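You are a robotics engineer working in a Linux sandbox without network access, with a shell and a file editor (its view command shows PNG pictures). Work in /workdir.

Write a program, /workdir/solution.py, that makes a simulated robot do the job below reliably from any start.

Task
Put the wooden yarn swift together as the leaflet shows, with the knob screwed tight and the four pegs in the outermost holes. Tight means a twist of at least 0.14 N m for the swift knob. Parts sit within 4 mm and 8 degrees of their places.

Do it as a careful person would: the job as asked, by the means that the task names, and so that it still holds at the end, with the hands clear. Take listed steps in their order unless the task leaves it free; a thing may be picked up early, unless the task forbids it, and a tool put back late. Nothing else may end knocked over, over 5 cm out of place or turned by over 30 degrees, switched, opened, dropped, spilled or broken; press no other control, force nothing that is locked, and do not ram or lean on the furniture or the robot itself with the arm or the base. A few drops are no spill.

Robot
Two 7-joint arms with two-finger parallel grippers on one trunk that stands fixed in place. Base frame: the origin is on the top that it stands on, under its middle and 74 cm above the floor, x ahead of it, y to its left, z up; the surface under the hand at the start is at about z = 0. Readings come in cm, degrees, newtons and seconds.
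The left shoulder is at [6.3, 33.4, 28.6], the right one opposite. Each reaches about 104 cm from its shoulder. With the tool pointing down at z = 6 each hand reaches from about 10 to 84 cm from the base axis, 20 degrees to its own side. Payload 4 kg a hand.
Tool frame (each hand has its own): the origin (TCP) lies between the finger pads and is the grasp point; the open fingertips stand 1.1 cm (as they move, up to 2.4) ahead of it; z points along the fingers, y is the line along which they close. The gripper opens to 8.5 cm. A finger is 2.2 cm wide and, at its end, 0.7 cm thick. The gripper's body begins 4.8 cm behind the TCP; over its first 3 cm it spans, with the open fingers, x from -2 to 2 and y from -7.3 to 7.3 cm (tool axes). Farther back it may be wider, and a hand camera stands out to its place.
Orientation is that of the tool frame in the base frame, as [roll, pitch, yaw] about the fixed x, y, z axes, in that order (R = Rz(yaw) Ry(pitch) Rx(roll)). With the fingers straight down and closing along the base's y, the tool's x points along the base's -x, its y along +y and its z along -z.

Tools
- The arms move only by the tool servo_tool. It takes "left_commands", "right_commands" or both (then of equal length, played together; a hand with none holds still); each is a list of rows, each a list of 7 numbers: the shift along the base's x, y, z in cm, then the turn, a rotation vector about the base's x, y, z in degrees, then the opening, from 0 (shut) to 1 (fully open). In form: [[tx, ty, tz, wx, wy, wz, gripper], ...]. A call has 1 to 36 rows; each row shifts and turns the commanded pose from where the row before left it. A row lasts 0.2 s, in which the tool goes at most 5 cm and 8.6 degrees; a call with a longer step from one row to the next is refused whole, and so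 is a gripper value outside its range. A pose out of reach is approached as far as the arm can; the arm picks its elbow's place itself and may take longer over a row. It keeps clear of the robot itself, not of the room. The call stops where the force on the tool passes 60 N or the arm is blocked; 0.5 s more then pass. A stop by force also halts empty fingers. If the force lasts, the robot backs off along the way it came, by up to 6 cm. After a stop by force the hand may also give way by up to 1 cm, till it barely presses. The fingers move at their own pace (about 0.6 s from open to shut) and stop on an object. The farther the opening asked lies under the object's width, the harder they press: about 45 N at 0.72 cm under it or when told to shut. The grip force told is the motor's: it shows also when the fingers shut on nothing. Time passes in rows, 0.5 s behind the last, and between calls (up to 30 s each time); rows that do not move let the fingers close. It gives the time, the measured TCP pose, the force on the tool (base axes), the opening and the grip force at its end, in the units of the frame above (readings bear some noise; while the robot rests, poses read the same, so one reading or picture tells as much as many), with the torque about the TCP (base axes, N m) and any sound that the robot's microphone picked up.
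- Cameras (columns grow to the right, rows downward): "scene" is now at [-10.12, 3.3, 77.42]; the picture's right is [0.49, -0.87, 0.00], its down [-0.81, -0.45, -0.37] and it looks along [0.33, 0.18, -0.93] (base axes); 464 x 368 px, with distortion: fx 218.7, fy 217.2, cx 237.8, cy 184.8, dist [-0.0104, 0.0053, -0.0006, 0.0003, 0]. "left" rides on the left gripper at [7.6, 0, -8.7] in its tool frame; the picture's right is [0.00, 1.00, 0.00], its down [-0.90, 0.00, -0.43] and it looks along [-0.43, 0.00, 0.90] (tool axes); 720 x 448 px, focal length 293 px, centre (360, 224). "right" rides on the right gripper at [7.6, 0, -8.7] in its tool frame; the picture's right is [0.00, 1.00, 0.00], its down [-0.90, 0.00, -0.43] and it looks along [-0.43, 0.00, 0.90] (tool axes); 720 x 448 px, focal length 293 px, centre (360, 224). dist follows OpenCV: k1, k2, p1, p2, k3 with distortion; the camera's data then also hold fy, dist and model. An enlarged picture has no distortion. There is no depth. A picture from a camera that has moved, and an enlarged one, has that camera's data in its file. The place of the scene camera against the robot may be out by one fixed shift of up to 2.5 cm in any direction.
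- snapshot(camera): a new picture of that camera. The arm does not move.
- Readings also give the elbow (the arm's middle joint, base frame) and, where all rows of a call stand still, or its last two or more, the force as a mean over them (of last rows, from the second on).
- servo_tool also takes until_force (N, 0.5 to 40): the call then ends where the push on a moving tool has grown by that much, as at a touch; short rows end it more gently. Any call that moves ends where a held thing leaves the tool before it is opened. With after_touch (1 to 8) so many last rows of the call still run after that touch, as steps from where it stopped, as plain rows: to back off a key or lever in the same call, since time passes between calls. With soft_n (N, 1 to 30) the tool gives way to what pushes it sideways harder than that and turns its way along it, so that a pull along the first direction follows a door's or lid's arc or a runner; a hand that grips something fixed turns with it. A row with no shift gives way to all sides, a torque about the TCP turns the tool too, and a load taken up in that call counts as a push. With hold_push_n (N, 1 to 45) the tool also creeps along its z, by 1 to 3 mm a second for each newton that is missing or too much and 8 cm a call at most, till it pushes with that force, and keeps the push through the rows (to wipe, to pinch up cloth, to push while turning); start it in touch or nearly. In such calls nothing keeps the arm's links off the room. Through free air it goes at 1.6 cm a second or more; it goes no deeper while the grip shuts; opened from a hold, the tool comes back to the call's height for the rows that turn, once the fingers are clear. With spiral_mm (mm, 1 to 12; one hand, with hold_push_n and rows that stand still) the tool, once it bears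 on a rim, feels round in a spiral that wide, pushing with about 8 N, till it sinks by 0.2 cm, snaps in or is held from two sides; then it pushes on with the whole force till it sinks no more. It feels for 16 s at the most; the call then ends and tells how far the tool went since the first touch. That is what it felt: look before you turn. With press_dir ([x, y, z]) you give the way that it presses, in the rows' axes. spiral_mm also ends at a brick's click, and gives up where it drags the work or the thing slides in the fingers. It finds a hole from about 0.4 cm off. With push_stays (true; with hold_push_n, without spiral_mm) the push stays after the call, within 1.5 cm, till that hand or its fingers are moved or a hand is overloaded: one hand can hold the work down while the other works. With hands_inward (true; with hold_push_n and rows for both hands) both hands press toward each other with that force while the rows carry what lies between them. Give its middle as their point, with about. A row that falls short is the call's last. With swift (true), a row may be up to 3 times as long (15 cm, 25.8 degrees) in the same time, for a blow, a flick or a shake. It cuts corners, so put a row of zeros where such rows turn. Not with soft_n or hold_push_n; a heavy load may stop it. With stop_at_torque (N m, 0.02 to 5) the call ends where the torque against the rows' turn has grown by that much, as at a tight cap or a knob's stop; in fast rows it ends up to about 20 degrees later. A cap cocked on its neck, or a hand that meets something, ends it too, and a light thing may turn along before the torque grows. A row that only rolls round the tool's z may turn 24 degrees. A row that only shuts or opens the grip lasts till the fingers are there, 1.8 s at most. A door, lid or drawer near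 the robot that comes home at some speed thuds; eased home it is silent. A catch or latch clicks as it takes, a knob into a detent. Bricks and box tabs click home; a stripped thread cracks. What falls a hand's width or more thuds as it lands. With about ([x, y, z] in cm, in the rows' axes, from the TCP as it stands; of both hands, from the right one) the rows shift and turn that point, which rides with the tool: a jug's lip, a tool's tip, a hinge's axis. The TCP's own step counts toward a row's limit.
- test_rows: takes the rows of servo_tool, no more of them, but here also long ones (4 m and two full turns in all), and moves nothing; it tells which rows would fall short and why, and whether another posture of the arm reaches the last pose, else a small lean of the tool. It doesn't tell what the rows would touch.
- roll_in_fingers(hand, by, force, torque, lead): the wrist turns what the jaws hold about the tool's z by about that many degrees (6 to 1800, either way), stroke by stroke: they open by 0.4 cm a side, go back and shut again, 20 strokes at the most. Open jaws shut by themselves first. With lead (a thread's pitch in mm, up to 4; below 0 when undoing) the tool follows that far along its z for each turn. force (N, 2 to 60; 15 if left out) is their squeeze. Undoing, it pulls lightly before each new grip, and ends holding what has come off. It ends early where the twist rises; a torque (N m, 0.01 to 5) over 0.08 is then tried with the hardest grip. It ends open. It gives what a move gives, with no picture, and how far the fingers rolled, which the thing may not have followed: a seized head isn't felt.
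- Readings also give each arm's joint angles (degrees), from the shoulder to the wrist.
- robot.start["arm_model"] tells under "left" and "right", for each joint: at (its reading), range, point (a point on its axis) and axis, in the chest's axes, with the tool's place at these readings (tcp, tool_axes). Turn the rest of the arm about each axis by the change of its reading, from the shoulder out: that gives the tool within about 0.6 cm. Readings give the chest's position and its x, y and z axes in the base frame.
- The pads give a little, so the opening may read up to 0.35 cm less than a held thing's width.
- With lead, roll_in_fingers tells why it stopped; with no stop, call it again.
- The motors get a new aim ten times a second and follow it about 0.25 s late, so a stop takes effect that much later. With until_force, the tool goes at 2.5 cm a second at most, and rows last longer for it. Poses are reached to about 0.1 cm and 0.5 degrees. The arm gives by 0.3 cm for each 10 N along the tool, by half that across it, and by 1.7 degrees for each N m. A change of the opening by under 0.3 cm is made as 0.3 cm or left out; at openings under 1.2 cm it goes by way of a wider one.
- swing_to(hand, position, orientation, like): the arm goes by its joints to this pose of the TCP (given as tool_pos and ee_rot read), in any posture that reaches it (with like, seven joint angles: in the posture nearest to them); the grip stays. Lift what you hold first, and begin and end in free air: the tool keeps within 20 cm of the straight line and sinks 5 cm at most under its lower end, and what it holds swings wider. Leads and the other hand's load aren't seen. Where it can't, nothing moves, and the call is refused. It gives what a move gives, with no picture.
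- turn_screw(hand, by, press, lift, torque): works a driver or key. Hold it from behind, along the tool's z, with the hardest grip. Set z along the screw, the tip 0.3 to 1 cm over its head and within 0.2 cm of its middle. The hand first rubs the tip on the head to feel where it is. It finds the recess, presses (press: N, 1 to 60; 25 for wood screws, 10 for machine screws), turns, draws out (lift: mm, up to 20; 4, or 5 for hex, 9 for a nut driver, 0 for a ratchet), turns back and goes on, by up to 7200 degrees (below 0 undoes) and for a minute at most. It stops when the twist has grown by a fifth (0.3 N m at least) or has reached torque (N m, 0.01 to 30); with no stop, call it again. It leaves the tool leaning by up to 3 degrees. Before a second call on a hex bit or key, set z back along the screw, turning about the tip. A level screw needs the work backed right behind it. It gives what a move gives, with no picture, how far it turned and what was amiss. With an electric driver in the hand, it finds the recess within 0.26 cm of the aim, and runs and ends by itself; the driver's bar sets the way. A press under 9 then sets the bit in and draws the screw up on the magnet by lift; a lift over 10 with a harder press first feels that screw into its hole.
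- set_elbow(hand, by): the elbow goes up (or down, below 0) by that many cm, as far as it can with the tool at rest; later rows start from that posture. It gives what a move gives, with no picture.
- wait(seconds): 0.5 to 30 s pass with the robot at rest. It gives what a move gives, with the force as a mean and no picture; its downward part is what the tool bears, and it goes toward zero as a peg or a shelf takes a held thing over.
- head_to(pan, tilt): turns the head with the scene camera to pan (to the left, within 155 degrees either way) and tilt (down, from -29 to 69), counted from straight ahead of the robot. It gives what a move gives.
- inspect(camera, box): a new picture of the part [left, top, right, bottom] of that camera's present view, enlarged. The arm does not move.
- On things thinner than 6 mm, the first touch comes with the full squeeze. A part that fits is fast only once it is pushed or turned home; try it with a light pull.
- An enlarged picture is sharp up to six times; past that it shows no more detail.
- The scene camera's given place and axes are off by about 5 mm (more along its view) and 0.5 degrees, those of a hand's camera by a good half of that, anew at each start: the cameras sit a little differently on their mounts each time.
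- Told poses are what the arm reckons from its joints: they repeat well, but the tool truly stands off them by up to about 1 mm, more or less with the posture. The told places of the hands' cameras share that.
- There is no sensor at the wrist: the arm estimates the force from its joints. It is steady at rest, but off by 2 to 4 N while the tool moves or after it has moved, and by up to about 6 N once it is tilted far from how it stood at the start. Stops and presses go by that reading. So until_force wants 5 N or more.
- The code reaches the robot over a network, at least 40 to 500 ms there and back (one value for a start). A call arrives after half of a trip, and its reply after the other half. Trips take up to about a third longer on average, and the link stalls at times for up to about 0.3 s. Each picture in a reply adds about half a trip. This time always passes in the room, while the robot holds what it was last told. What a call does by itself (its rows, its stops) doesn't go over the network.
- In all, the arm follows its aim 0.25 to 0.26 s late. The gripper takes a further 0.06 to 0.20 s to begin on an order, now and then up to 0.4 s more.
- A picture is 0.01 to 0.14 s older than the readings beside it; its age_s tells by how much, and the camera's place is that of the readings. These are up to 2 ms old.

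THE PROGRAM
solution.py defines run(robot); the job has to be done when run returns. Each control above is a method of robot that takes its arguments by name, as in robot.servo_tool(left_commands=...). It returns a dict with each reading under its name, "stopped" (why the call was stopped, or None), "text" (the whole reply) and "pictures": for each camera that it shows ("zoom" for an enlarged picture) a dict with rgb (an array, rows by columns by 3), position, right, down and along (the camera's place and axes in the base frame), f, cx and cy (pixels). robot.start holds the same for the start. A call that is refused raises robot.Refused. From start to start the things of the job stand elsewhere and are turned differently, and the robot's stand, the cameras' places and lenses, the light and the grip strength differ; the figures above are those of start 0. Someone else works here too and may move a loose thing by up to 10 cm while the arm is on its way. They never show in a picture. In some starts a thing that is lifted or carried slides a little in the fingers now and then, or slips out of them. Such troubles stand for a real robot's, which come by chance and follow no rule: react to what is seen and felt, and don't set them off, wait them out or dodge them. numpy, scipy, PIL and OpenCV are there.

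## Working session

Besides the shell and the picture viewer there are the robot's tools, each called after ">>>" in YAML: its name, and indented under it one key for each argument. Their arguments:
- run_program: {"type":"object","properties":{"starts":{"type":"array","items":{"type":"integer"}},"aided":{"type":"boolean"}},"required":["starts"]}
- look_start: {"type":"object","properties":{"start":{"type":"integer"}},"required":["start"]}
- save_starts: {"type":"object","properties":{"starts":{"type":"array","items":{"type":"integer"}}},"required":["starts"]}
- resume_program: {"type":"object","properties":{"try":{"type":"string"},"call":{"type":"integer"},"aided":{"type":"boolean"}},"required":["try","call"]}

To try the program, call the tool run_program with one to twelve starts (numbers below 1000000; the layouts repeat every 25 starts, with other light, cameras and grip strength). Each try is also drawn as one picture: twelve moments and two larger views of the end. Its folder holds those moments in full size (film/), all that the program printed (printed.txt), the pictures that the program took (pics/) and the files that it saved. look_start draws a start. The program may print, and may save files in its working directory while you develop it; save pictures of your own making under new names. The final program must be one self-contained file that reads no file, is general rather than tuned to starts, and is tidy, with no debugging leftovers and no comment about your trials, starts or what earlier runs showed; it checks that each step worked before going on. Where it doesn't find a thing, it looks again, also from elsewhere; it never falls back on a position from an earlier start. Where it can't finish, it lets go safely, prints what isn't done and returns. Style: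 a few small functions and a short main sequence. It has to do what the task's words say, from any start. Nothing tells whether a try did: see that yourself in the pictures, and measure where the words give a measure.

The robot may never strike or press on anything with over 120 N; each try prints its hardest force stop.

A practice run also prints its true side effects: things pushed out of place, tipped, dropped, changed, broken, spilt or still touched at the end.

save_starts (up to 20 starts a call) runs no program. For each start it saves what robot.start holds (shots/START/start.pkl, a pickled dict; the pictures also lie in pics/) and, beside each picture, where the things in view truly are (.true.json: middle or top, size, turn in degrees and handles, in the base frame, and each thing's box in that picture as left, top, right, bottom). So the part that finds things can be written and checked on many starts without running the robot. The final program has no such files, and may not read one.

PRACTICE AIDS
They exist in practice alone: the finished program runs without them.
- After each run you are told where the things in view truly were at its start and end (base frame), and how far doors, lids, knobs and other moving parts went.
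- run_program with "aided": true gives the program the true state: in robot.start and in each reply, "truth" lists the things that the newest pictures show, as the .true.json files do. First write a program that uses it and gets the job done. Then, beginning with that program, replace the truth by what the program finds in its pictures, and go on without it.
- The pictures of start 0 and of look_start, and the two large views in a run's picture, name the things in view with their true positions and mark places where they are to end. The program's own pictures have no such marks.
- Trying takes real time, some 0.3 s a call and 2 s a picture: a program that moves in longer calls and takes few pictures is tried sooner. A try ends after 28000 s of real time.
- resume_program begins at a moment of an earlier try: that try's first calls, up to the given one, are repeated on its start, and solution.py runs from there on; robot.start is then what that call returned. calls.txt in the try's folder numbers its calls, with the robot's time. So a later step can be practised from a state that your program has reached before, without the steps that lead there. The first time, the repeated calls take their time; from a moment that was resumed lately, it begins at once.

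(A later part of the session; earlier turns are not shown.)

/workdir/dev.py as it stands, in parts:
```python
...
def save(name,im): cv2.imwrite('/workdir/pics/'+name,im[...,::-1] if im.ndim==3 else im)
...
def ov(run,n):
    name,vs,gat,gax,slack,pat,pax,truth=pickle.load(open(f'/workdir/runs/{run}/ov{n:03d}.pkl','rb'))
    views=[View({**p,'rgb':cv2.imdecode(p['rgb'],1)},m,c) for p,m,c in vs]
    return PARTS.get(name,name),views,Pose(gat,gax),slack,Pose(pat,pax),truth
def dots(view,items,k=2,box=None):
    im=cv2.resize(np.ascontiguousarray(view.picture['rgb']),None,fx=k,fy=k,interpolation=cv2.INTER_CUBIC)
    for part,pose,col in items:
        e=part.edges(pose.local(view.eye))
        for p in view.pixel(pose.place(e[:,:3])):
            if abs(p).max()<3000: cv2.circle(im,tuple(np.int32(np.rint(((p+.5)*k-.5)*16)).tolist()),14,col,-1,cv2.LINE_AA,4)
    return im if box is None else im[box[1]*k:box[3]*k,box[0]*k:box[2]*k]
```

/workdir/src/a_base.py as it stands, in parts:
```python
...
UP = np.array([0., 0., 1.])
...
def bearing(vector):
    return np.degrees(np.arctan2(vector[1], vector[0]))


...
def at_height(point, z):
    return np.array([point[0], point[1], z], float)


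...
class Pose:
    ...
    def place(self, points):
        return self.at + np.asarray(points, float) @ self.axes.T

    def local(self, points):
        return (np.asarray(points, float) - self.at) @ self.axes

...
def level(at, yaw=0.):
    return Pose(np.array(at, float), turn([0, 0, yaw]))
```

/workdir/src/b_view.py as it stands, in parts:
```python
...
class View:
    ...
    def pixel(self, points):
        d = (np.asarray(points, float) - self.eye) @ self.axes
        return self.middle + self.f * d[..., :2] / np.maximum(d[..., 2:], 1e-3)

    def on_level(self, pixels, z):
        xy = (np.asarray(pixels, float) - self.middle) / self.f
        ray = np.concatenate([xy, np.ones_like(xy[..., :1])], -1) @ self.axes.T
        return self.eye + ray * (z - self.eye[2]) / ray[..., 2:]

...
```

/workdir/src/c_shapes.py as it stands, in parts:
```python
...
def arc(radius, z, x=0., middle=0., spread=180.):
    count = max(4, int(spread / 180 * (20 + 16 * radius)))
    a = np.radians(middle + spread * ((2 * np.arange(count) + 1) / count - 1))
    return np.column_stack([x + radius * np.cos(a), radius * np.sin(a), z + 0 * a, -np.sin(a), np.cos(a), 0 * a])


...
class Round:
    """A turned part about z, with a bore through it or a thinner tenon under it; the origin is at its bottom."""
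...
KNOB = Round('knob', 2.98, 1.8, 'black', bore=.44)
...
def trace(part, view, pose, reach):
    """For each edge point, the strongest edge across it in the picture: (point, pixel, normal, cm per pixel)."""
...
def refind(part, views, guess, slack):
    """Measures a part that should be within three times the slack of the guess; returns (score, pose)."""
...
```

View /workdir/runs/028_start4/film.png

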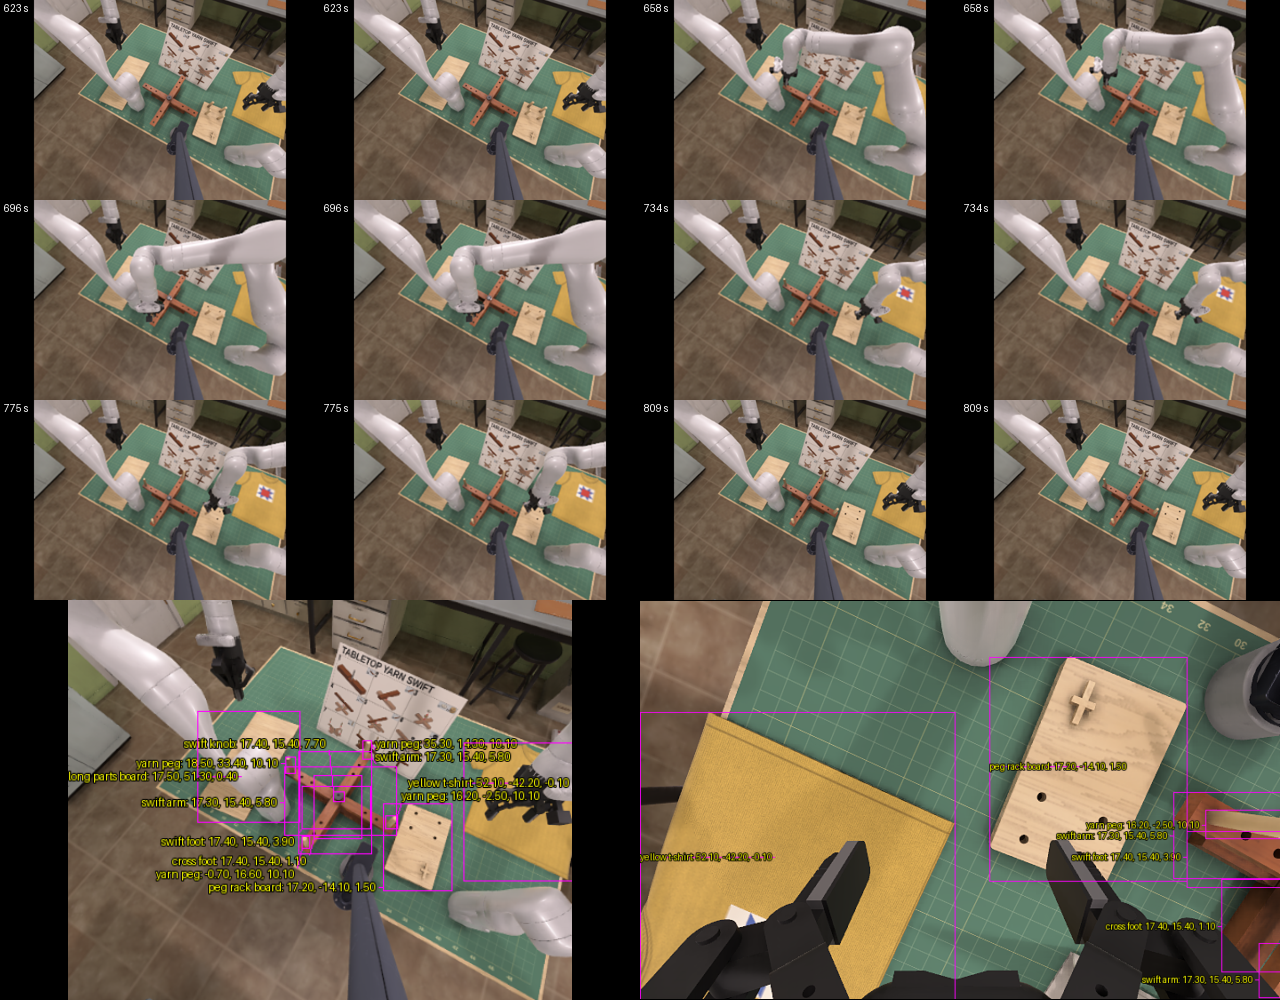

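```bash
cd /workdir; sed -n '/== knob/,$p' runs/026_start6/log.txt | grep -v "(ov" | cut -c1-215 | head -90
```

```text
== knob
      . r servo 410.1 [ 27.51 -15.97  22.99] q [-18.  38. -79. 106.  23.  82. 125.] F [-0.8 -1.3  0.1] w 8.52 
      . r servo 412.1 [30.5  -8.02 23.05] q [ -2.  43. -72.  93.  25.  86. 121.] F [ 0.5 -2.5  0.3] w 8.52 
   proposals peg [(0.87, array([ 25.87, -13.21,   0.5 ])), (0.84, array([ 20.47, -12.81,   0.5 ])), (0.82, array([ 25.27, -21.21,   0.5 ])), (0.67, array([ 19.77, -20.91,   0.5 ])), (0.38, array([ 20.57, -19.31,   0
   refind peg [ 25.92 -13.22   0.5 ] yaw -0.0 tilt 0.0 0.55 [ 0.05 -0.02  0.  ] | true [25.9, -13.3, 5.6] yaw -95.0 tilt 0 z [0.5, 10.6]
   refind peg [ 20.44 -12.75   0.5 ] yaw 0.0 tilt 0.0 0.61 [-0.03  0.05  0.  ] | true [20.4, -12.8, 5.6] yaw -95.0 tilt 0 z [0.5, 10.6]
   refind peg [ 25.26 -21.19   0.5 ] yaw 0.0 tilt 0.0 0.7 [-0.01  0.02  0.  ] | true [25.2, -21.2, 5.6] yaw -95.0 tilt 0 z [0.5, 10.6]
   refind peg [ 19.77 -20.76   0.5 ] yaw 0.0 tilt 0.0 0.68 [-0.    0.15 -0.  ] | true [19.7, -20.8, 5.6] yaw -95.0 tilt 0 z [0.5, 10.6]
   proposals knob [(0.92, array([ 14.47, -12.71,   2.1 ])), (0.18, array([ 4.57, -0.01,  0.  ])), (0.1, array([ 5.27, -3.11,  2.1 ])), (0.08, array([ 1.47, -1.91,  2.1 ])), (0.08, array([43.57,  2.69,  0.  ])), (0.0
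   refind knob [ 14.42 -12.75   2.1 ] yaw -0.0 tilt 0.0 0.68 [-0.05 -0.05  0.  ] | true [14.4, -12.8, 3.0] yaw -95.0 tilt 0 z [2.1, 3.9]
   grip knob heading 5 lean 0
      . r servo 418.9 [ 14.43 -12.78   9.25] q [ 24.  24. -55. 143.  41.  30.  72.] F [-1.4 -0.2  2. ] w 4.84 
   refind knob [ 14.45 -12.73   2.1 ] yaw 5.0 tilt 0.0 0.71 [ 0.03  0.03 -0.  ] | true [14.4, -12.8, 3.0] yaw -95.0 tilt 0 z [2.1, 3.9]
      . r servo 420.5 [ 14.43 -12.77   8.87] q [ 25.  24. -53. 143.  43.  28.  70.] F [-1.4 -0.1  1.3] w 4.84 
      . r servo 423.2 [ 14.52 -12.54   5.28] q [ 18.  61. -85. 145.  76.  65.  26.] F [-0.9 -0.9  3.2] w 4.84  ('right hand out of reach, approached as far as the arm can', 'row 9 (row 9: joint 4 at its end (1 is at
TROUBLE right hand: out of reach
      . r servo 424.5 [ 14.52 -12.55   5.28] q [ 18.  61. -85. 145.  76.  65.  26.] F [-1.  -0.9  3.2] w 6.65 
      . r servo 425.8 [ 14.53 -12.57   9.28] q [ 14.  57. -94. 142.  66.  67.  33.] F [-1.  -0.2 -0.7] w 6.65 
      . r servo 428.1 [ 26.95 -25.98  21.96] q [ -22.   77. -123.  115.   40.  115.   94.] F [-0.5  0.5 -0.1] w 6.65 
      . r swing 431.5 [ 26.99 -26.05  22.04] q [-36.  35. -84. 115.  26.  82. 145.] F [-0.4  0.4  0.6] w 6.65 
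      . l servo 432.8 [27.96 56.   21.99] q [-82.  40. -68.  98.  31.  90. 161.] F [-1.1  1.6  1.9] w 8.52 
      . l swing 433.7 [27.96 56.01 21.98] q [-82.  40. -67.  98.  32.  90. 160.] F [-1.1  1.5  1.7] w 8.52 
      . r servo 437.2 [24.47 11.04 23.02] q [ 26.  44. -57.  80.  16.  76.  91.] F [-0.1 -1.   0.8] w 8.52 
      . r servo 439.2 [27.52 18.92 22.99] q [ 37.  53. -53.  59.  20.  85.  92.] F [-0.3 -1.  -0.1] w 8.52 
   refind knob [18.05 15.61  5.82] yaw -90.2 tilt 0.0 0.25 [ 0.29 -0.09 -0.98] | true [14.4, -12.8, 3.0] yaw -95.0 tilt 0 z [2.1, 3.9]
   refind upper arm [17.97 15.67  5.23] yaw 0.4 tilt 0.0 0.72 [ 0.22 -0.03  0.33] | true [17.9, 15.6, 5.8] yaw -89.0 tilt 0 z [4.9, 6.7]
      . r servo 446.0 [ 27.   -26.03  22.1 ] q [-36.  33. -82. 115.  25.  81. 146.] F [-0.1 -0.1  1. ] w 8.52 
      . r swing 447.0 [ 27.02 -25.99  21.99] q [-36.  35. -83. 115.  26.  82. 145.] F [-0.1 -0.7  1. ] w 8.52 
NOT SEATED
== knob
      . r servo 448.6 [ 27.44 -15.98  23.05] q [-18.  35. -75. 106.  20.  80. 129.] F [-1.  -1.3  0.6] w 8.52 
      . r servo 450.6 [30.48 -7.99 23.02] q [ -2.  41. -69.  94.  22.  84. 124.] F [-0.2 -1.3  1.1] w 8.52 
   proposals peg [(0.88, array([ 25.22, -21.12,   0.5 ])), (0.85, array([ 25.92, -13.22,   0.5 ])), (0.83, array([ 20.42, -12.82,   0.5 ])), (0.71, array([ 19.82, -20.82,   0.5 ])), (0.37, array([ 25.32, -17.32,   0
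   refind peg [ 25.27 -21.18   0.5 ] yaw 0.0 tilt 0.0 0.71 [ 0.05 -0.05 -0.  ] | true [25.2, -21.2, 5.6] yaw -95.0 tilt 0 z [0.5, 10.6]
   refind peg [ 25.93 -13.19   0.5 ] yaw 0.0 tilt 0.0 0.69 [ 0.01  0.03 -0.  ] | true [25.9, -13.3, 5.6] yaw -95.0 tilt 0 z [0.5, 10.6]
   refind peg [ 20.46 -12.74   0.5 ] yaw 0.0 tilt 0.0 0.6 [0.04 0.08 0.  ] | true [20.4, -12.8, 5.6] yaw -95.0 tilt 0 z [0.5, 10.6]
   refind peg [ 19.76 -20.75   0.5 ] yaw 0.0 tilt 0.0 0.74 [-0.06  0.07  0.  ] | true [19.7, -20.8, 5.6] yaw -95.0 tilt 0 z [0.5, 10.6]
   proposals knob [(0.95, array([ 14.42, -12.72,   2.1 ])), (0.2, array([ 4.52, -0.72,  0.  ])), (0.09, array([43.42,  3.68,  0.  ])), (0.08, array([42.72, -5.42,  0.  ])), (0.08, array([ 1.42, -1.82,  2.1 ])), (0.0
   refind knob [ 14.41 -12.72   2.1 ] yaw 0.0 tilt 0.0 0.68 [-0.01  0.    0.  ] | true [14.4, -12.8, 3.0] yaw -95.0 tilt 0 z [2.1, 3.9]
   grip knob heading 5 lean 0
      . r servo 457.9 [ 14.36 -12.77   9.29] q [ 26.  23. -52. 143.  39.  29.  74.] F [-2.4 -0.2  2.4] w 4.84 
   refind knob [ 14.51 -12.71   2.1 ] yaw 5.0 tilt 0.0 0.73 [0.11 0.01 0.  ] | true [14.4, -12.8, 3.0] yaw -95.0 tilt 0 z [2.1, 3.9]
      . r servo 459.4 [ 14.55 -12.76   8.82] q [ 26.  23. -50. 143.  41.  27.  73.] F [-3.2  0.5  1.7] w 4.84 
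      . r servo 462.3 [ 14.59 -12.47   4.83] q [ 18.  64. -86. 145.  77.  67.  26.] F [-1.4 -0.8  3. ] w 4.84 
      . r servo 464.3 [ 14.6  -12.48   4.82] q [ 18.  64. -86. 145.  77.  67.  26.] F [-1.5 -0.8  3. ] w 3.0 
      . r servo 467.4 [18.99 17.17 13.66] q [ 40.  71. -90.  85.  71.  92. 100.] F [-2.7 -1.2  2.9] w 3.0 
      . r servo 468.2 [18.88 17.09 11.93] q [ 40.  72. -88.  86.  72.  90. 100.] F [-1.5 -1.   1.7] w 3.0 
   refind knob [19.03 17.22  9.03] yaw 45.1 tilt 2.6 0.76 [-0.03  0.31 -0.17] | true [18.7, 16.9, 10.2] yaw -56.0 tilt 0 z [9.3, 11.1]
   refind stud [17.98 15.69 -0.  ] yaw 45.0 tilt 0.0 0.87 [ 0.23 -0.01 -0.  ] 
      . r servo 470.2 [17.92 15.56 11.72] q [ 39.  72. -90.  90.  72.  90.  96.] F [0.2 0.6 1.5] w 3.0 
      . r servo 471.1 [17.92 15.6  11.07] q [ 39.  72. -89.  90.  72.  89.  96.] F [-0.7 -0.7  2.3] w 3.0 
      . r servo 474.4 [17.94 15.61 10.49] q [ 39.  73. -88.  90.  73.  89.  96.] F [-1.3 -0.3  2.2] w 3.0 stopped in row 13 (right hand): the force on the tool changed by as much as was asked; the commanded pose now
   knob touch [18.   15.69  7.6 ]
      . l servo 478.4 [24.6  28.    3.86] q [-37.  62. -51. 118.  28.  60. 126.] F [-0.9  1.2  1. ] w 0.0 
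      . l servo 480.1 [22.84 27.35  2.92] q [-36.  63. -50. 122.  29.  56. 124.] F [-0.2  0.9  2. ] w 0.0 
      . r roll_ 505.3 [17.63 15.65 10.59] q [ 46.  51. -54.  90.  45.  64. -18.] F [-1.5 -0.7  2. ] w 0.0 the grip shut on nothing
   roll 310.0 the grip shut on nothing
      . r servo 507.2 [17.61 15.61 16.65] q [ 46.  47. -57.  86.  40.  71. -14.] F [-1.1 -0.7 -1.3] w 4.75 
      . l servo 508.2 [24.69 28.07  3.86] q [-37.  62. -51. 118.  28.  61. 126.] F [-1.8  1.5  0.3] w 0.0 
      . l servo 511.4 [28.04 56.01 21.99] q [-82.  40. -68.  98.  32.  91. 160.] F [0.5 0.6 1.9] w 0.0 
      . l swing 512.3 [28.05 55.98 22.  ] q [-82.  40. -68.  98.  32.  91. 160.] F [0.5 0.6 2.2] w 0.0 
      . r servo 513.4 [17.58 15.67 19.56] q [ 45.  44. -58.  84.  38.  73. -12.] F [-1.4 -0.2 -1.4] w 4.75 
      . r swing 520.7 [22.03  7.99 22.02] q [ 34.  36. -50.  87.  19.  74. 114.] F [-0.4  1.3  0.4] w 4.75 
      . r servo 523.1 [24.53 11.04 23.01] q [ 30.  40. -46.  80.   8.  74.  98.] F [-1.3 -1.9  0.5] w 8.52 
      . r servo 525.0 [27.4  18.99 23.02] q [ 40.  49. -42.  59.  11.  84.  97.] F [-0.3 -0.7  0.3] w 8.52 
   refind knob [18.49 15.6   5.73] yaw -90.2 tilt 0.0 0.21 [ 0.74 -0.1  -1.07] | true [13.7, 8.4, 0.9] yaw 1.0 tilt 0 z [0.0, 1.8]
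   refind upper arm [18.54 15.62  5.29] yaw 0.3 tilt 0.0 0.71 [ 0.79 -0.08  0.39] | true [18.5, 15.6, 5.8] yaw -90.0 tilt 0 z [4.9, 6.7]
      . r servo 531.3 [ 26.9  -25.99  22.09] q [-28.  20. -61. 115.  14.  76. 164.] F [-0.7  0.6  0.3] w 8.52 
      . r swing 533.2 [ 26.98 -26.03  22.05] q [-36.  35. -83. 115.  26.  82. 145.] F [-1.1 -0.2 -0.5] w 8.52 
NOT SEATED
== knob
      . r servo 534.9 [ 27.53 -15.91  22.97] q [-17.  35. -75. 106.  20.  80. 129.] F [-0.1 -1.4  0.5] w 8.52 
      . r servo 536.9 [30.44 -7.96 23.  ] q [ -1.  41. -69.  94.  22.  84. 124.] F [ 0.1 -1.5  0.3] w 8.52 
   proposals peg [(0.88, array([ 25.92, -13.21,   0.5 ])), (0.82, array([ 25.32, -21.21,   0.5 ])), (0.76, array([ 20.42, -12.81,   0.5 ])), (0.67, array([ 19.82, -20.81,   0.5 ])), (0.39, array([ 25.32, -17.61,   0
   refind peg [ 25.94 -13.2    0.5 ] yaw 0.0 tilt 0.0 0.57 [ 0.02  0.01 -0.  ] | true [25.9, -13.3, 5.6] yaw -95.0 tilt 0 z [0.5, 10.6]
   refind peg [ 25.27 -21.19   0.5 ] yaw 0.0 tilt 0.0 0.71 [-0.05  0.02  0.  ] | true [25.2, -21.2, 5.6] yaw -95.0 tilt 0 z [0.5, 10.6]
   refind peg [ 20.47 -12.76   0.5 ] yaw 0.0 tilt 0.0 0.63 [0.04 0.06 0.  ] | true [20.4, -12.8, 5.6] yaw -95.0 tilt 0 z [0.5, 10.6]
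   refind peg [ 19.79 -20.74   0.5 ] yaw 0.0 tilt 0.0 0.67 [-0.03  0.07 -0.  ] | true [19.7, -20.8, 5.6] yaw -95.0 tilt 0 z [0.5, 10.6]
   proposals knob [(0.87, array([13.72,  8.49,  0.  ])), (0.17, array([ 4.72, -0.11,  0.  ])), (0.09, array([14.62,  5.49,  2.1 ])), (0.08, array([1.02, 0.69, 0.  ])), (0.08, array([ 5.12, -3.11,  2.1 ])), (0.07, ar
   refind knob [13.72  8.33 -0.  ] yaw -0.0 tilt 0.0 0.56 [-0.   -0.16 -0.  ] | true [13.7, 8.4, 0.9] yaw 1.0 tilt 0 z [0.0, 1.8]
TROUBLE the knob is out of reach
      . r servo 543.4 [ 26.97 -26.11  22.03] q [-37.  35. -84. 115.  26.  82. 145.] F [-0.7 -0.2 -0.2] w 8.52 
      . r swing 544.3 [ 26.99 -26.07  22.03] q [-36.  35. -84. 115.  26.  82. 145.] F [-0.7 -0.2 -0.2] w 8.52 
      . l servo 545.6 [27.92 56.03 22.01] q [-82.  40. -68.  98.  32.  91. 160.] F [0.8 0.5 1.7] w 0.0 
      . l swing 546.5 [28.02 56.01 22.  ] q [-82.  40. -68.  98.  32.  91. 160.] F [0.8 0.7 0.7] w 0.0 
      . r servo 549.8 [24.5  11.14 23.05] q [ 26.  44. -57.  79.  16.  76.  91.] F [-0.9 -0.5  0.5] w 8.52 
      . r servo 551.7 [27.45 18.99 23.  ] q [ 37.  53. -53.  58.  20.  86.  92.] F [-0.2 -0.4  0.9] w 8.52 
   refind knob [17.86 15.67  6.63] yaw -90.2 tilt 0.0 0.09 [ 0.1  -0.03 -0.17] | true [13.7, 8.4, 0.9] yaw 1.0 tilt 0 z [0.0, 1.8]
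   refind upper arm [18.55 15.61  5.22] yaw 0.3 tilt 0.0 0.72 [ 0.8  -0.09  0.32] | true [18.5, 15.6, 5.8] yaw -90.0 tilt 0 z [4.9, 6.7]
      . r servo 558.2 [ 27.03 -26.04  22.02] q [-36.  34. -82. 115.  25.  82. 146.] F [0.  0.3 0.7] w 8.52 
```

```bash
cd /workdir; for r in 025_start1 026_start1 026_start4 026_start5 026_start6; do echo $r; grep -E "^   refind (cross foot|collar|washer|lower arm|upper arm|knob) " runs/$r/log.txt | awk '{l=$0; sub(/.*refind /,"",l); print l}' | python3 -c "
import sys,re
for l in sys.stdin:
    m=re.match(r'([a-z ]+) \[(.*?)\] yaw (\S+) tilt (\S+) (\S+) \[(.*?)\](.*)',l)
    if float(m[2].split()[2])>8.5: print('  ',m[1],m[2],'tilt',m[4],'s',m[5],'d',m[6],m[7][:70])
"; done; grep -l "left the tool" runs/*/log.txt runs/*/printed.txt
```

```text
025_start1
   cross foot 17.99 19.17  9.59 tilt 0.5 s 0.93 d  0.08 -0.01 -0.22  | true [18.0, 19.2, 10.6] yaw 0.0 tilt 180 z [9.4, 11.7]
026_start1
   cross foot 17.9  19.2   9.82 tilt 0.5 s 0.94 d -0.04  0.01 -0.02  | true [18.0, 19.2, 10.9] yaw 0.0 tilt 180 z [9.8, 12.0]
   collar 21.23 15.55  9.95 tilt 0.3 s 0.86 d 0.11 0.08 0.15  | true [21.3, 15.4, 11.0] yaw -146.0 tilt 0 z [9.9, 12.1]
   washer 20.84 15.69 10.29 tilt 1.6 s 0.95 d -0.1   0.01  0.67  | true [20.9, 15.6, 10.7] yaw -146.0 tilt 0 z [10.4, 11.0]
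   lower arm 21.34 15.41  9.36 tilt 3.9 s 0.96 d  0.05 -0.22 -0.48  | true [21.3, 15.6, 10.2] yaw -90.0 tilt 5 z [7.6, 12.7]
   upper arm 17.74 19.09  9.83 tilt 0.5 s 0.95 d  0.08 -0.01  0.02  | true [17.8, 19.1, 10.7] yaw 0.0 tilt 179 z [9.7, 11.6]
   knob 19.   16.82  9.28 tilt 1.6 s 0.76 d 0.05 0.16 0.01  | true [19.0, 16.6, 10.2] yaw -42.0 tilt 2 z [9.3, 11.2]
026_start4
   cross foot 17.86 19.25  9.84 tilt 0.5 s 0.95 d  0.04  0.04 -0.04  | true [17.8, 19.3, 10.9] yaw 0.0 tilt 180 z [9.8, 12.1]
   collar 21.24 15.25  9.85 tilt 0.4 s 0.93 d  0.06 -0.    0.06  | true [21.4, 15.2, 10.9] yaw -142.0 tilt 1 z [9.8, 12.1]
   washer 20.86 15.32 10.33 tilt 2.5 s 0.97 d -0.15 -0.06  0.65  
   lower arm 21.42 15.44  9.81 tilt 0.3 s 0.95 d -0.01  0.01  0.    | true [21.4, 15.5, 10.6] yaw -90.0 tilt 0 z [9.7, 11.5]
   upper arm 17.96 18.85  9.56 tilt 1.6 s 0.95 d  0.01  0.08 -0.28  | true [17.9, 18.9, 10.4] yaw 0.0 tilt 178 z [8.7, 12.1]
   knob 19.3  16.59  9.25 tilt 5.5 s 0.7 d  0.23  0.14 -0.02  | true [19.2, 16.3, 10.2] yaw -47.0 tilt 1 z [9.3, 11.2]
026_start5
   cross foot 17.84 19.32  9.74 tilt 0.4 s 0.95 d  0.08  0.07 -0.06  | true [17.9, 19.3, 10.9] yaw 1.0 tilt 180 z [9.7, 12.0]
   collar 21.1  15.48  9.99 tilt 0.0 s 0.84 d 0.01 0.04 0.17  | true [21.3, 15.3, 11.0] yaw -137.0 tilt 1 z [9.9, 12.1]
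   collar 21.07 15.45  9.83 tilt 0.4 s 0.86 d  0.02 -0.    0.01  | true [21.2, 15.3, 10.9] yaw -137.0 tilt 0 z [9.7, 12.0]
   washer 20.65 15.71 10.4  tilt 1.5 s 0.94 d -0.23 -0.03  0.66  | true [20.8, 15.6, 10.8] yaw -147.0 tilt 0 z [10.6, 11.1]
   lower arm 21.41 15.64  9.81 tilt 0.7 s 0.92 d  0.04 -0.07 -0.02  | true [21.4, 15.7, 10.7] yaw -90.0 tilt 0 z [9.8, 11.6]
   upper arm 17.79 19.07  9.81 tilt 0.5 s 0.96 d  0.1   0.09 -0.04  | true [17.8, 19.1, 10.7] yaw 0.0 tilt 180 z [9.7, 11.6]
   knob 19.14 16.85  9.18 tilt 2.3 s 0.77 d  0.14  0.22 -0.13  | true [19.2, 16.7, 10.3] yaw -1.0 tilt 0 z [9.3, 11.2]
026_start6
   cross foot 18.12 19.23  9.4  tilt 3.6 s 0.96 d  0.24  0.05 -0.49  | true [18.1, 19.1, 10.6] yaw 0.0 tilt 176 z [8.6, 12.6]
   collar 21.   15.64  9.86 tilt 0.6 s 0.95 d -0.01  0.05  0.05  | true [20.9, 15.6, 11.0] yaw -140.0 tilt 0 z [9.9, 12.1]
   washer 20.94 15.73 10.29 tilt 2.1 s 0.93 d -0.31  0.06  0.67  | true [20.8, 15.6, 10.7] yaw -138.0 tilt 1 z [10.4, 11.0]
   washer 21.14 15.69 10.39 tilt 0.6 s 0.87 d -0.09  0.04  0.75  | true [21.0, 15.6, 10.7] yaw -134.0 tilt 0 z [10.4, 11.0]
   lower arm 21.83 15.71  9.7  tilt 0.8 s 0.89 d  0.08 -0.03 -0.07  | true [21.9, 15.6, 10.7] yaw -90.0 tilt 0 z [9.8, 11.6]
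   upper arm 17.72 19.41  9.83 tilt 0.9 s 0.94 d  0.02  0.07 -0.06  | true [17.8, 19.3, 10.8] yaw 0.0 tilt 180 z [9.9, 11.7]
   knob 19.03 17.22  9.03 tilt 2.6 s 0.76 d -0.03  0.31 -0.17  | true [18.7, 16.9, 10.2] yaw -56.0 tilt 0 z [9.3, 11.1]
runs/026_start1/log.txt
runs/005_start2/printed.txt
runs/009_start27/printed.txt
runs/026_start1/printed.txt
```

```bash
cd /workdir; grep -B4 -A1 "left the tool" runs/005_start2/printed.txt | cut -c1-220 | head -14; echo; grep -B4 -A1 "left the tool" runs/009_start27/printed.txt | cut -c1-220 | head -14
cat > t2.py <<'E'
from dev import *
import glob
ims=[]
for run in ['026_start1','026_start4','026_start5','026_start6']:
  for f in sorted(glob.glob(f'runs/{run}/ov*.pkl')):
    n=int(f[-7:-4]); part,views,guess,slack,pose,truth=ov(run,n)
    if part is KNOB and guess.at[2]>8.5:
        v=views[0]; c=v.pixel(guess.place(UP)).astype(int); box=[c[0]-110,max(c[1]-150,0),c[0]+110,max(c[1]-150,0)+250]
        im=dots(v,[(KNOB,guess,(0,255,255)),(KNOB,pose,(255,0,0))],2,box); ims.append(np.uint8(255*(im/255)**.6)); print(run,n)
h=min(i.shape[0] for i in ims)
save('m.jpg',np.hstack([i[:h] for i in ims]))
E
python3 t2.py
```

```text
lift left [24.35 45.98 10.65] [179.7 -21.7 176.3] F [-1.  -1.3 -2.2] T [ 0.06 -0.27 -0.13] w 4.4 q [-66.2  42.4 -64.6 126.1  43.4  67.4 155.4] el [16.49 58.89 60.08]
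[{'name': 'cross foot', 'centre': [19.3, 46.3, 8.9], 'size': [26.0, 4.4, 2.2], 'yaw': -3.0, 'tilt': 179, 'foot_top_z': [7.7, 10.1]}]
 left [30.07 39.87 13.02] [179.9 -21.8 150.1] F [-0.8 -0.5 -1. ] T [ 0.02 -0.25 -0.03] w 4.4 q [-48.   43.5 -69.8 121.1  44.1  75.2 161.4] el [24.39 54.81 59.51]
 left [25.94 22.15 13.  ] [179.5 -22.1 147.8] F [ 1.7  5.  -2.6] T [-0.14 -0.33 -1.21] w 5.08 q [-15.4  43.4 -69.1 120.7  34.2  70.  137.1] el [33.21 41.5  59.5 ]
STOP stopped in row 5 (left hand): the held thing left the tool; the commanded pose is now the measured one
   settle [-0.   -0.01  0.01] [ 0.27  0.13 -0.01]
--
lift left [24.76 59.6  10.69] [179.7 -22.  176.2] F [-0.4 -1.3 -2.2] T [ 0.1  -0.17 -0.14] w 3.4 q [-82.7  54.9 -71.5 112.2  56.4  84.4 168.8] el [ 9.3  66.9  53.29]
[{'name': 'swift arm', 'centre': [27.4, 28.0, 1.3], 'size': [40.0, 3.4, 1.8], 'yaw': -51.0, 'tilt': 179, 'foot_top_z': [0.0, 2.6]}, {'name': 'swift arm', 'centre': [20.3, 59.9, 8.7], 'size': [40.0, 3.4, 1.8], 'yaw': -4.0
 left [29.99 39.99 13.  ] [-179.9  -21.9  150.1] F [-0.5 -2.  -1.3] T [ 0.13 -0.23 -0.19] w 3.4 q [-50.6  50.9 -78.6 121.1  48.3  82.3 154.3] el [25.71 58.61 55.59]
 left [25.93 22.23 12.95] [179.5 -22.3 148. ] F [ 1.3  3.5 -0.6] T [ 0.05 -0.3  -1.09] w 4.2 q [-17.5  49.  -75.8 120.6  38.3  74.3 130.6] el [35.6  43.41 56.7 ]
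STOP stopped in row 5 (left hand): the held thing left the tool; the commanded pose is now the measured one
   settle [-0.04  0.02 -0.01] [-0.28 -0.03  0.21]

SHORT [ -0.83 -21.74 -11.68] 
STOP stopped in row 3 (left hand): the force on the tool passed its limit at 60 N (the readings are from after the 
SHORT [ -0.86 -22.44  -1.41] 
stops so far: 1, the hardest at 60 N
STOP stopped in row 1 (left hand): the held thing left the tool; the commanded pose is now the measured one
SHORT [ -0.78 -21.22 -11.48] 
026_start1 51
026_start4 47
026_start5 57
026_start6 68
```

View /workdir/pics/m.jpg

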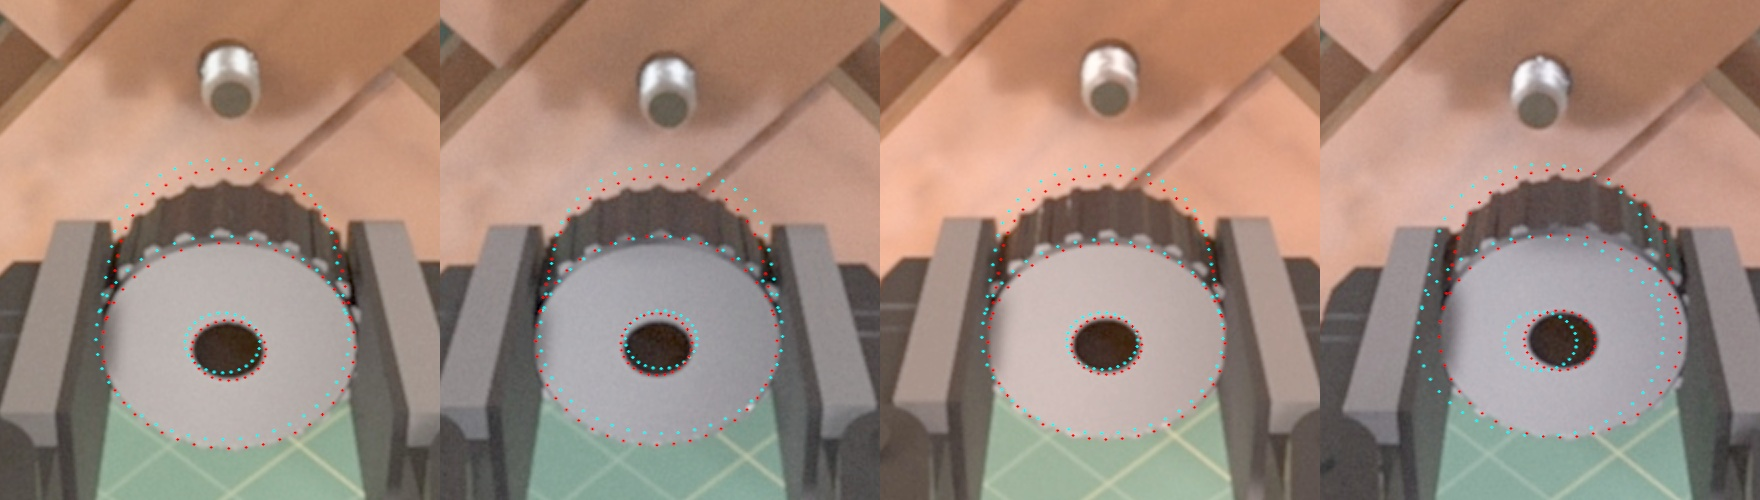

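```bash
cd /workdir; cat > t2.py <<'E'
from dev import *
import dev
dev.tell=lambda *a:None
for run,n,top in (('026_start1',51,11.13),('026_start4',47,11.1),('026_start5',57,11.15),('026_start6',68,11.1)):
    part,views,guess,slack,pose,truth=ov(run,n); v=views[0]
    ring=Round('r',2.9,0.,'any',bore=.41)
    s,p=refind(ring,views,level(at_height(pose.at,top),45),[.2,.2,.001,.01,.01,.01])
    out=[]
    for r0,z,mid,spread in ((1.45,0,0,180),(.41,0,0,180),(1.5,-1.35,0,45)):
        class R:
            colour='any'; height=0; width=3
            def edges(self,eye): return arc(r0,z,middle=bearing(eye),spread=spread)
        (pts,pix,nor,sc),_=trace(R(),v,p,.15)
        w=p.local(v.on_level(pix,top+z)); out.append(np.percentile(np.hypot(w[:,0],w[:,1]),[20,50,80]))
    print(run,'%.2f'%s,p.at,[t['centre'] for t in truth if 'knob' in t['name']],*out, 'guess top',guess.at[2]+1.8)
E
python3 t2.py
```

```text
026_start1 0.86 [18.93 16.69 11.13] [[19.0, 16.6, 10.2]] [1.46 1.53 1.58] [0.36 0.4  0.45] [1.41 1.47 1.47] guess top 11.074996651488858
026_start4 0.80 [19.13 16.46 11.1 ] [[19.2, 16.3, 10.2]] [1.49 1.52 1.58] [0.36 0.4  0.45] [1.44 1.47 1.51] guess top 11.072606436191958
026_start5 0.90 [18.96 16.66 11.15] [[19.2, 16.7, 10.3]] [1.46 1.5  1.56] [0.36 0.4  0.43] [1.42 1.44 1.47] guess top 11.111493178627448
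026_start6 0.93 [18.77 17.   11.1 ] [[18.7, 16.9, 10.2]] [1.47 1.5  1.56] [0.38 0.4  0.43] [1.44 1.45 1.46] guess top 10.998786218958553
```

```bash
cd /workdir; grep -h -E "   roll|roll_|found leaflet" runs/026_start[145]/log.txt | cut -c1-330; python3 - <<'E'
import sys; sys.path.insert(0,'/workdir')
from dev import *
for r,n in (('028_start4',5),('026_start1',56),('026_start5',62)):
    t=ov(r,n)[5]; print([x for x in t if 'knob' in x['name']], [(x['name'],x['yaw']) for x in t if 'foot' in x['name'] or 'arm' in x['name']])
E
```

```text
found leaflet [39.8 18.8  0. ] yaw -10.0 tilt 0.0 0.88 
      . r roll_ 449.4 [17.79 15.53 10.07] q [  90.   40.   22.   93.  -18.   51. -145.] F [-0.1 -0.8 -1.7] w 4.56 
   roll 1030.0 
      . r roll_ 509.8 [17.78 15.56  9.91] q [  96.   41.   32.   94.  -26.   52. -169.] F [ 0.8 -0.1 -2. ] w 4.56 
   roll 750.0 
      . r roll_ 577.7 [17.58 15.55  9.78] q [  85.   39.   13.   92.  -11.   50. -109.] F [ 1.3 -1.6 -1.2] w 4.6 the twist at the wrist rose to the torque asked for
   roll 682.0 the twist at the wrist rose to the torque asked for
found leaflet [40.4 17.4  0. ] yaw -5.0 tilt 0.0 0.88 
      . r roll_ 463.4 [17.68 15.29 10.21] q [  92.   39.   25.   94.  -20.   51. -145.] F [ 0.8  1.2 -0.8] w 4.56 
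   roll 1030.0 
      . r roll_ 523.5 [17.65 15.29  9.98] q [  94.   40.   30.   94.  -25.   52. -160.] F [-0.1 -0.1 -1.2] w 4.56 
   roll 740.0 
      . r roll_ 590.9 [17.44 15.31  9.83] q [  85.   38.   14.   94.  -12.   49. -111.] F [-0.2  0.6 -0.5] w 4.6 the twist at the wrist rose to the torque asked for
   roll 692.0 the twist at the wrist rose to the torque asked for
found leaflet [40.6 17.8  0. ] yaw 2.0 tilt 0.0 0.88 
      . r roll_ 587.5 [17.73 15.12 10.31] q [  91.   39.   24.   94.  -20.   51. -144.] F [ 1.3  0.4 -0.1] w 4.48 
   roll 1030.0 
      . r roll_ 647.7 [17.68 15.13 10.12] q [  97.   41.   33.   94.  -26.   53. -169.] F [ 0.3 -0.3 -1.2] w 4.48 
   roll 750.0 
      . r roll_ 716.2 [17.52 15.16  9.98] q [ 83.  38.  10.  93.  -8.  49. -98.] F [-0.2 -1.2  0.3] w 4.48 the twist at the wrist rose to the torque asked for
   roll 682.0 the twist at the wrist rose to the torque asked for
[{'name': 'swift knob', 'centre': [17.4, 15.4, 7.7], 'size': [3.1, 3.1, 1.8], 'yaw': 2.0, 'tilt': 0, 'foot_top_z': [6.8, 8.6]}] [('swift foot', -93.0), ('cross foot', -4.0), ('swift arm', -94.0), ('swift arm', -3.0)]
[{'name': 'swift knob', 'centre': [17.5, 15.6, 7.7], 'size': [3.1, 3.1, 1.8], 'yaw': 6.0, 'tilt': 0, 'foot_top_z': [6.8, 8.6]}] [('swift foot', -93.0), ('cross foot', -3.0), ('swift arm', -93.0), ('swift arm', -3.0)]
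[{'name': 'swift knob', 'centre': [17.3, 15.3, 7.7], 'size': [3.1, 3.1, 1.8], 'yaw': 50.0, 'tilt': 0, 'foot_top_z': [6.8, 8.6]}] [('swift foot', -94.0), ('cross foot', -5.0), ('swift arm', -93.0), ('swift arm', -3.0)]
```

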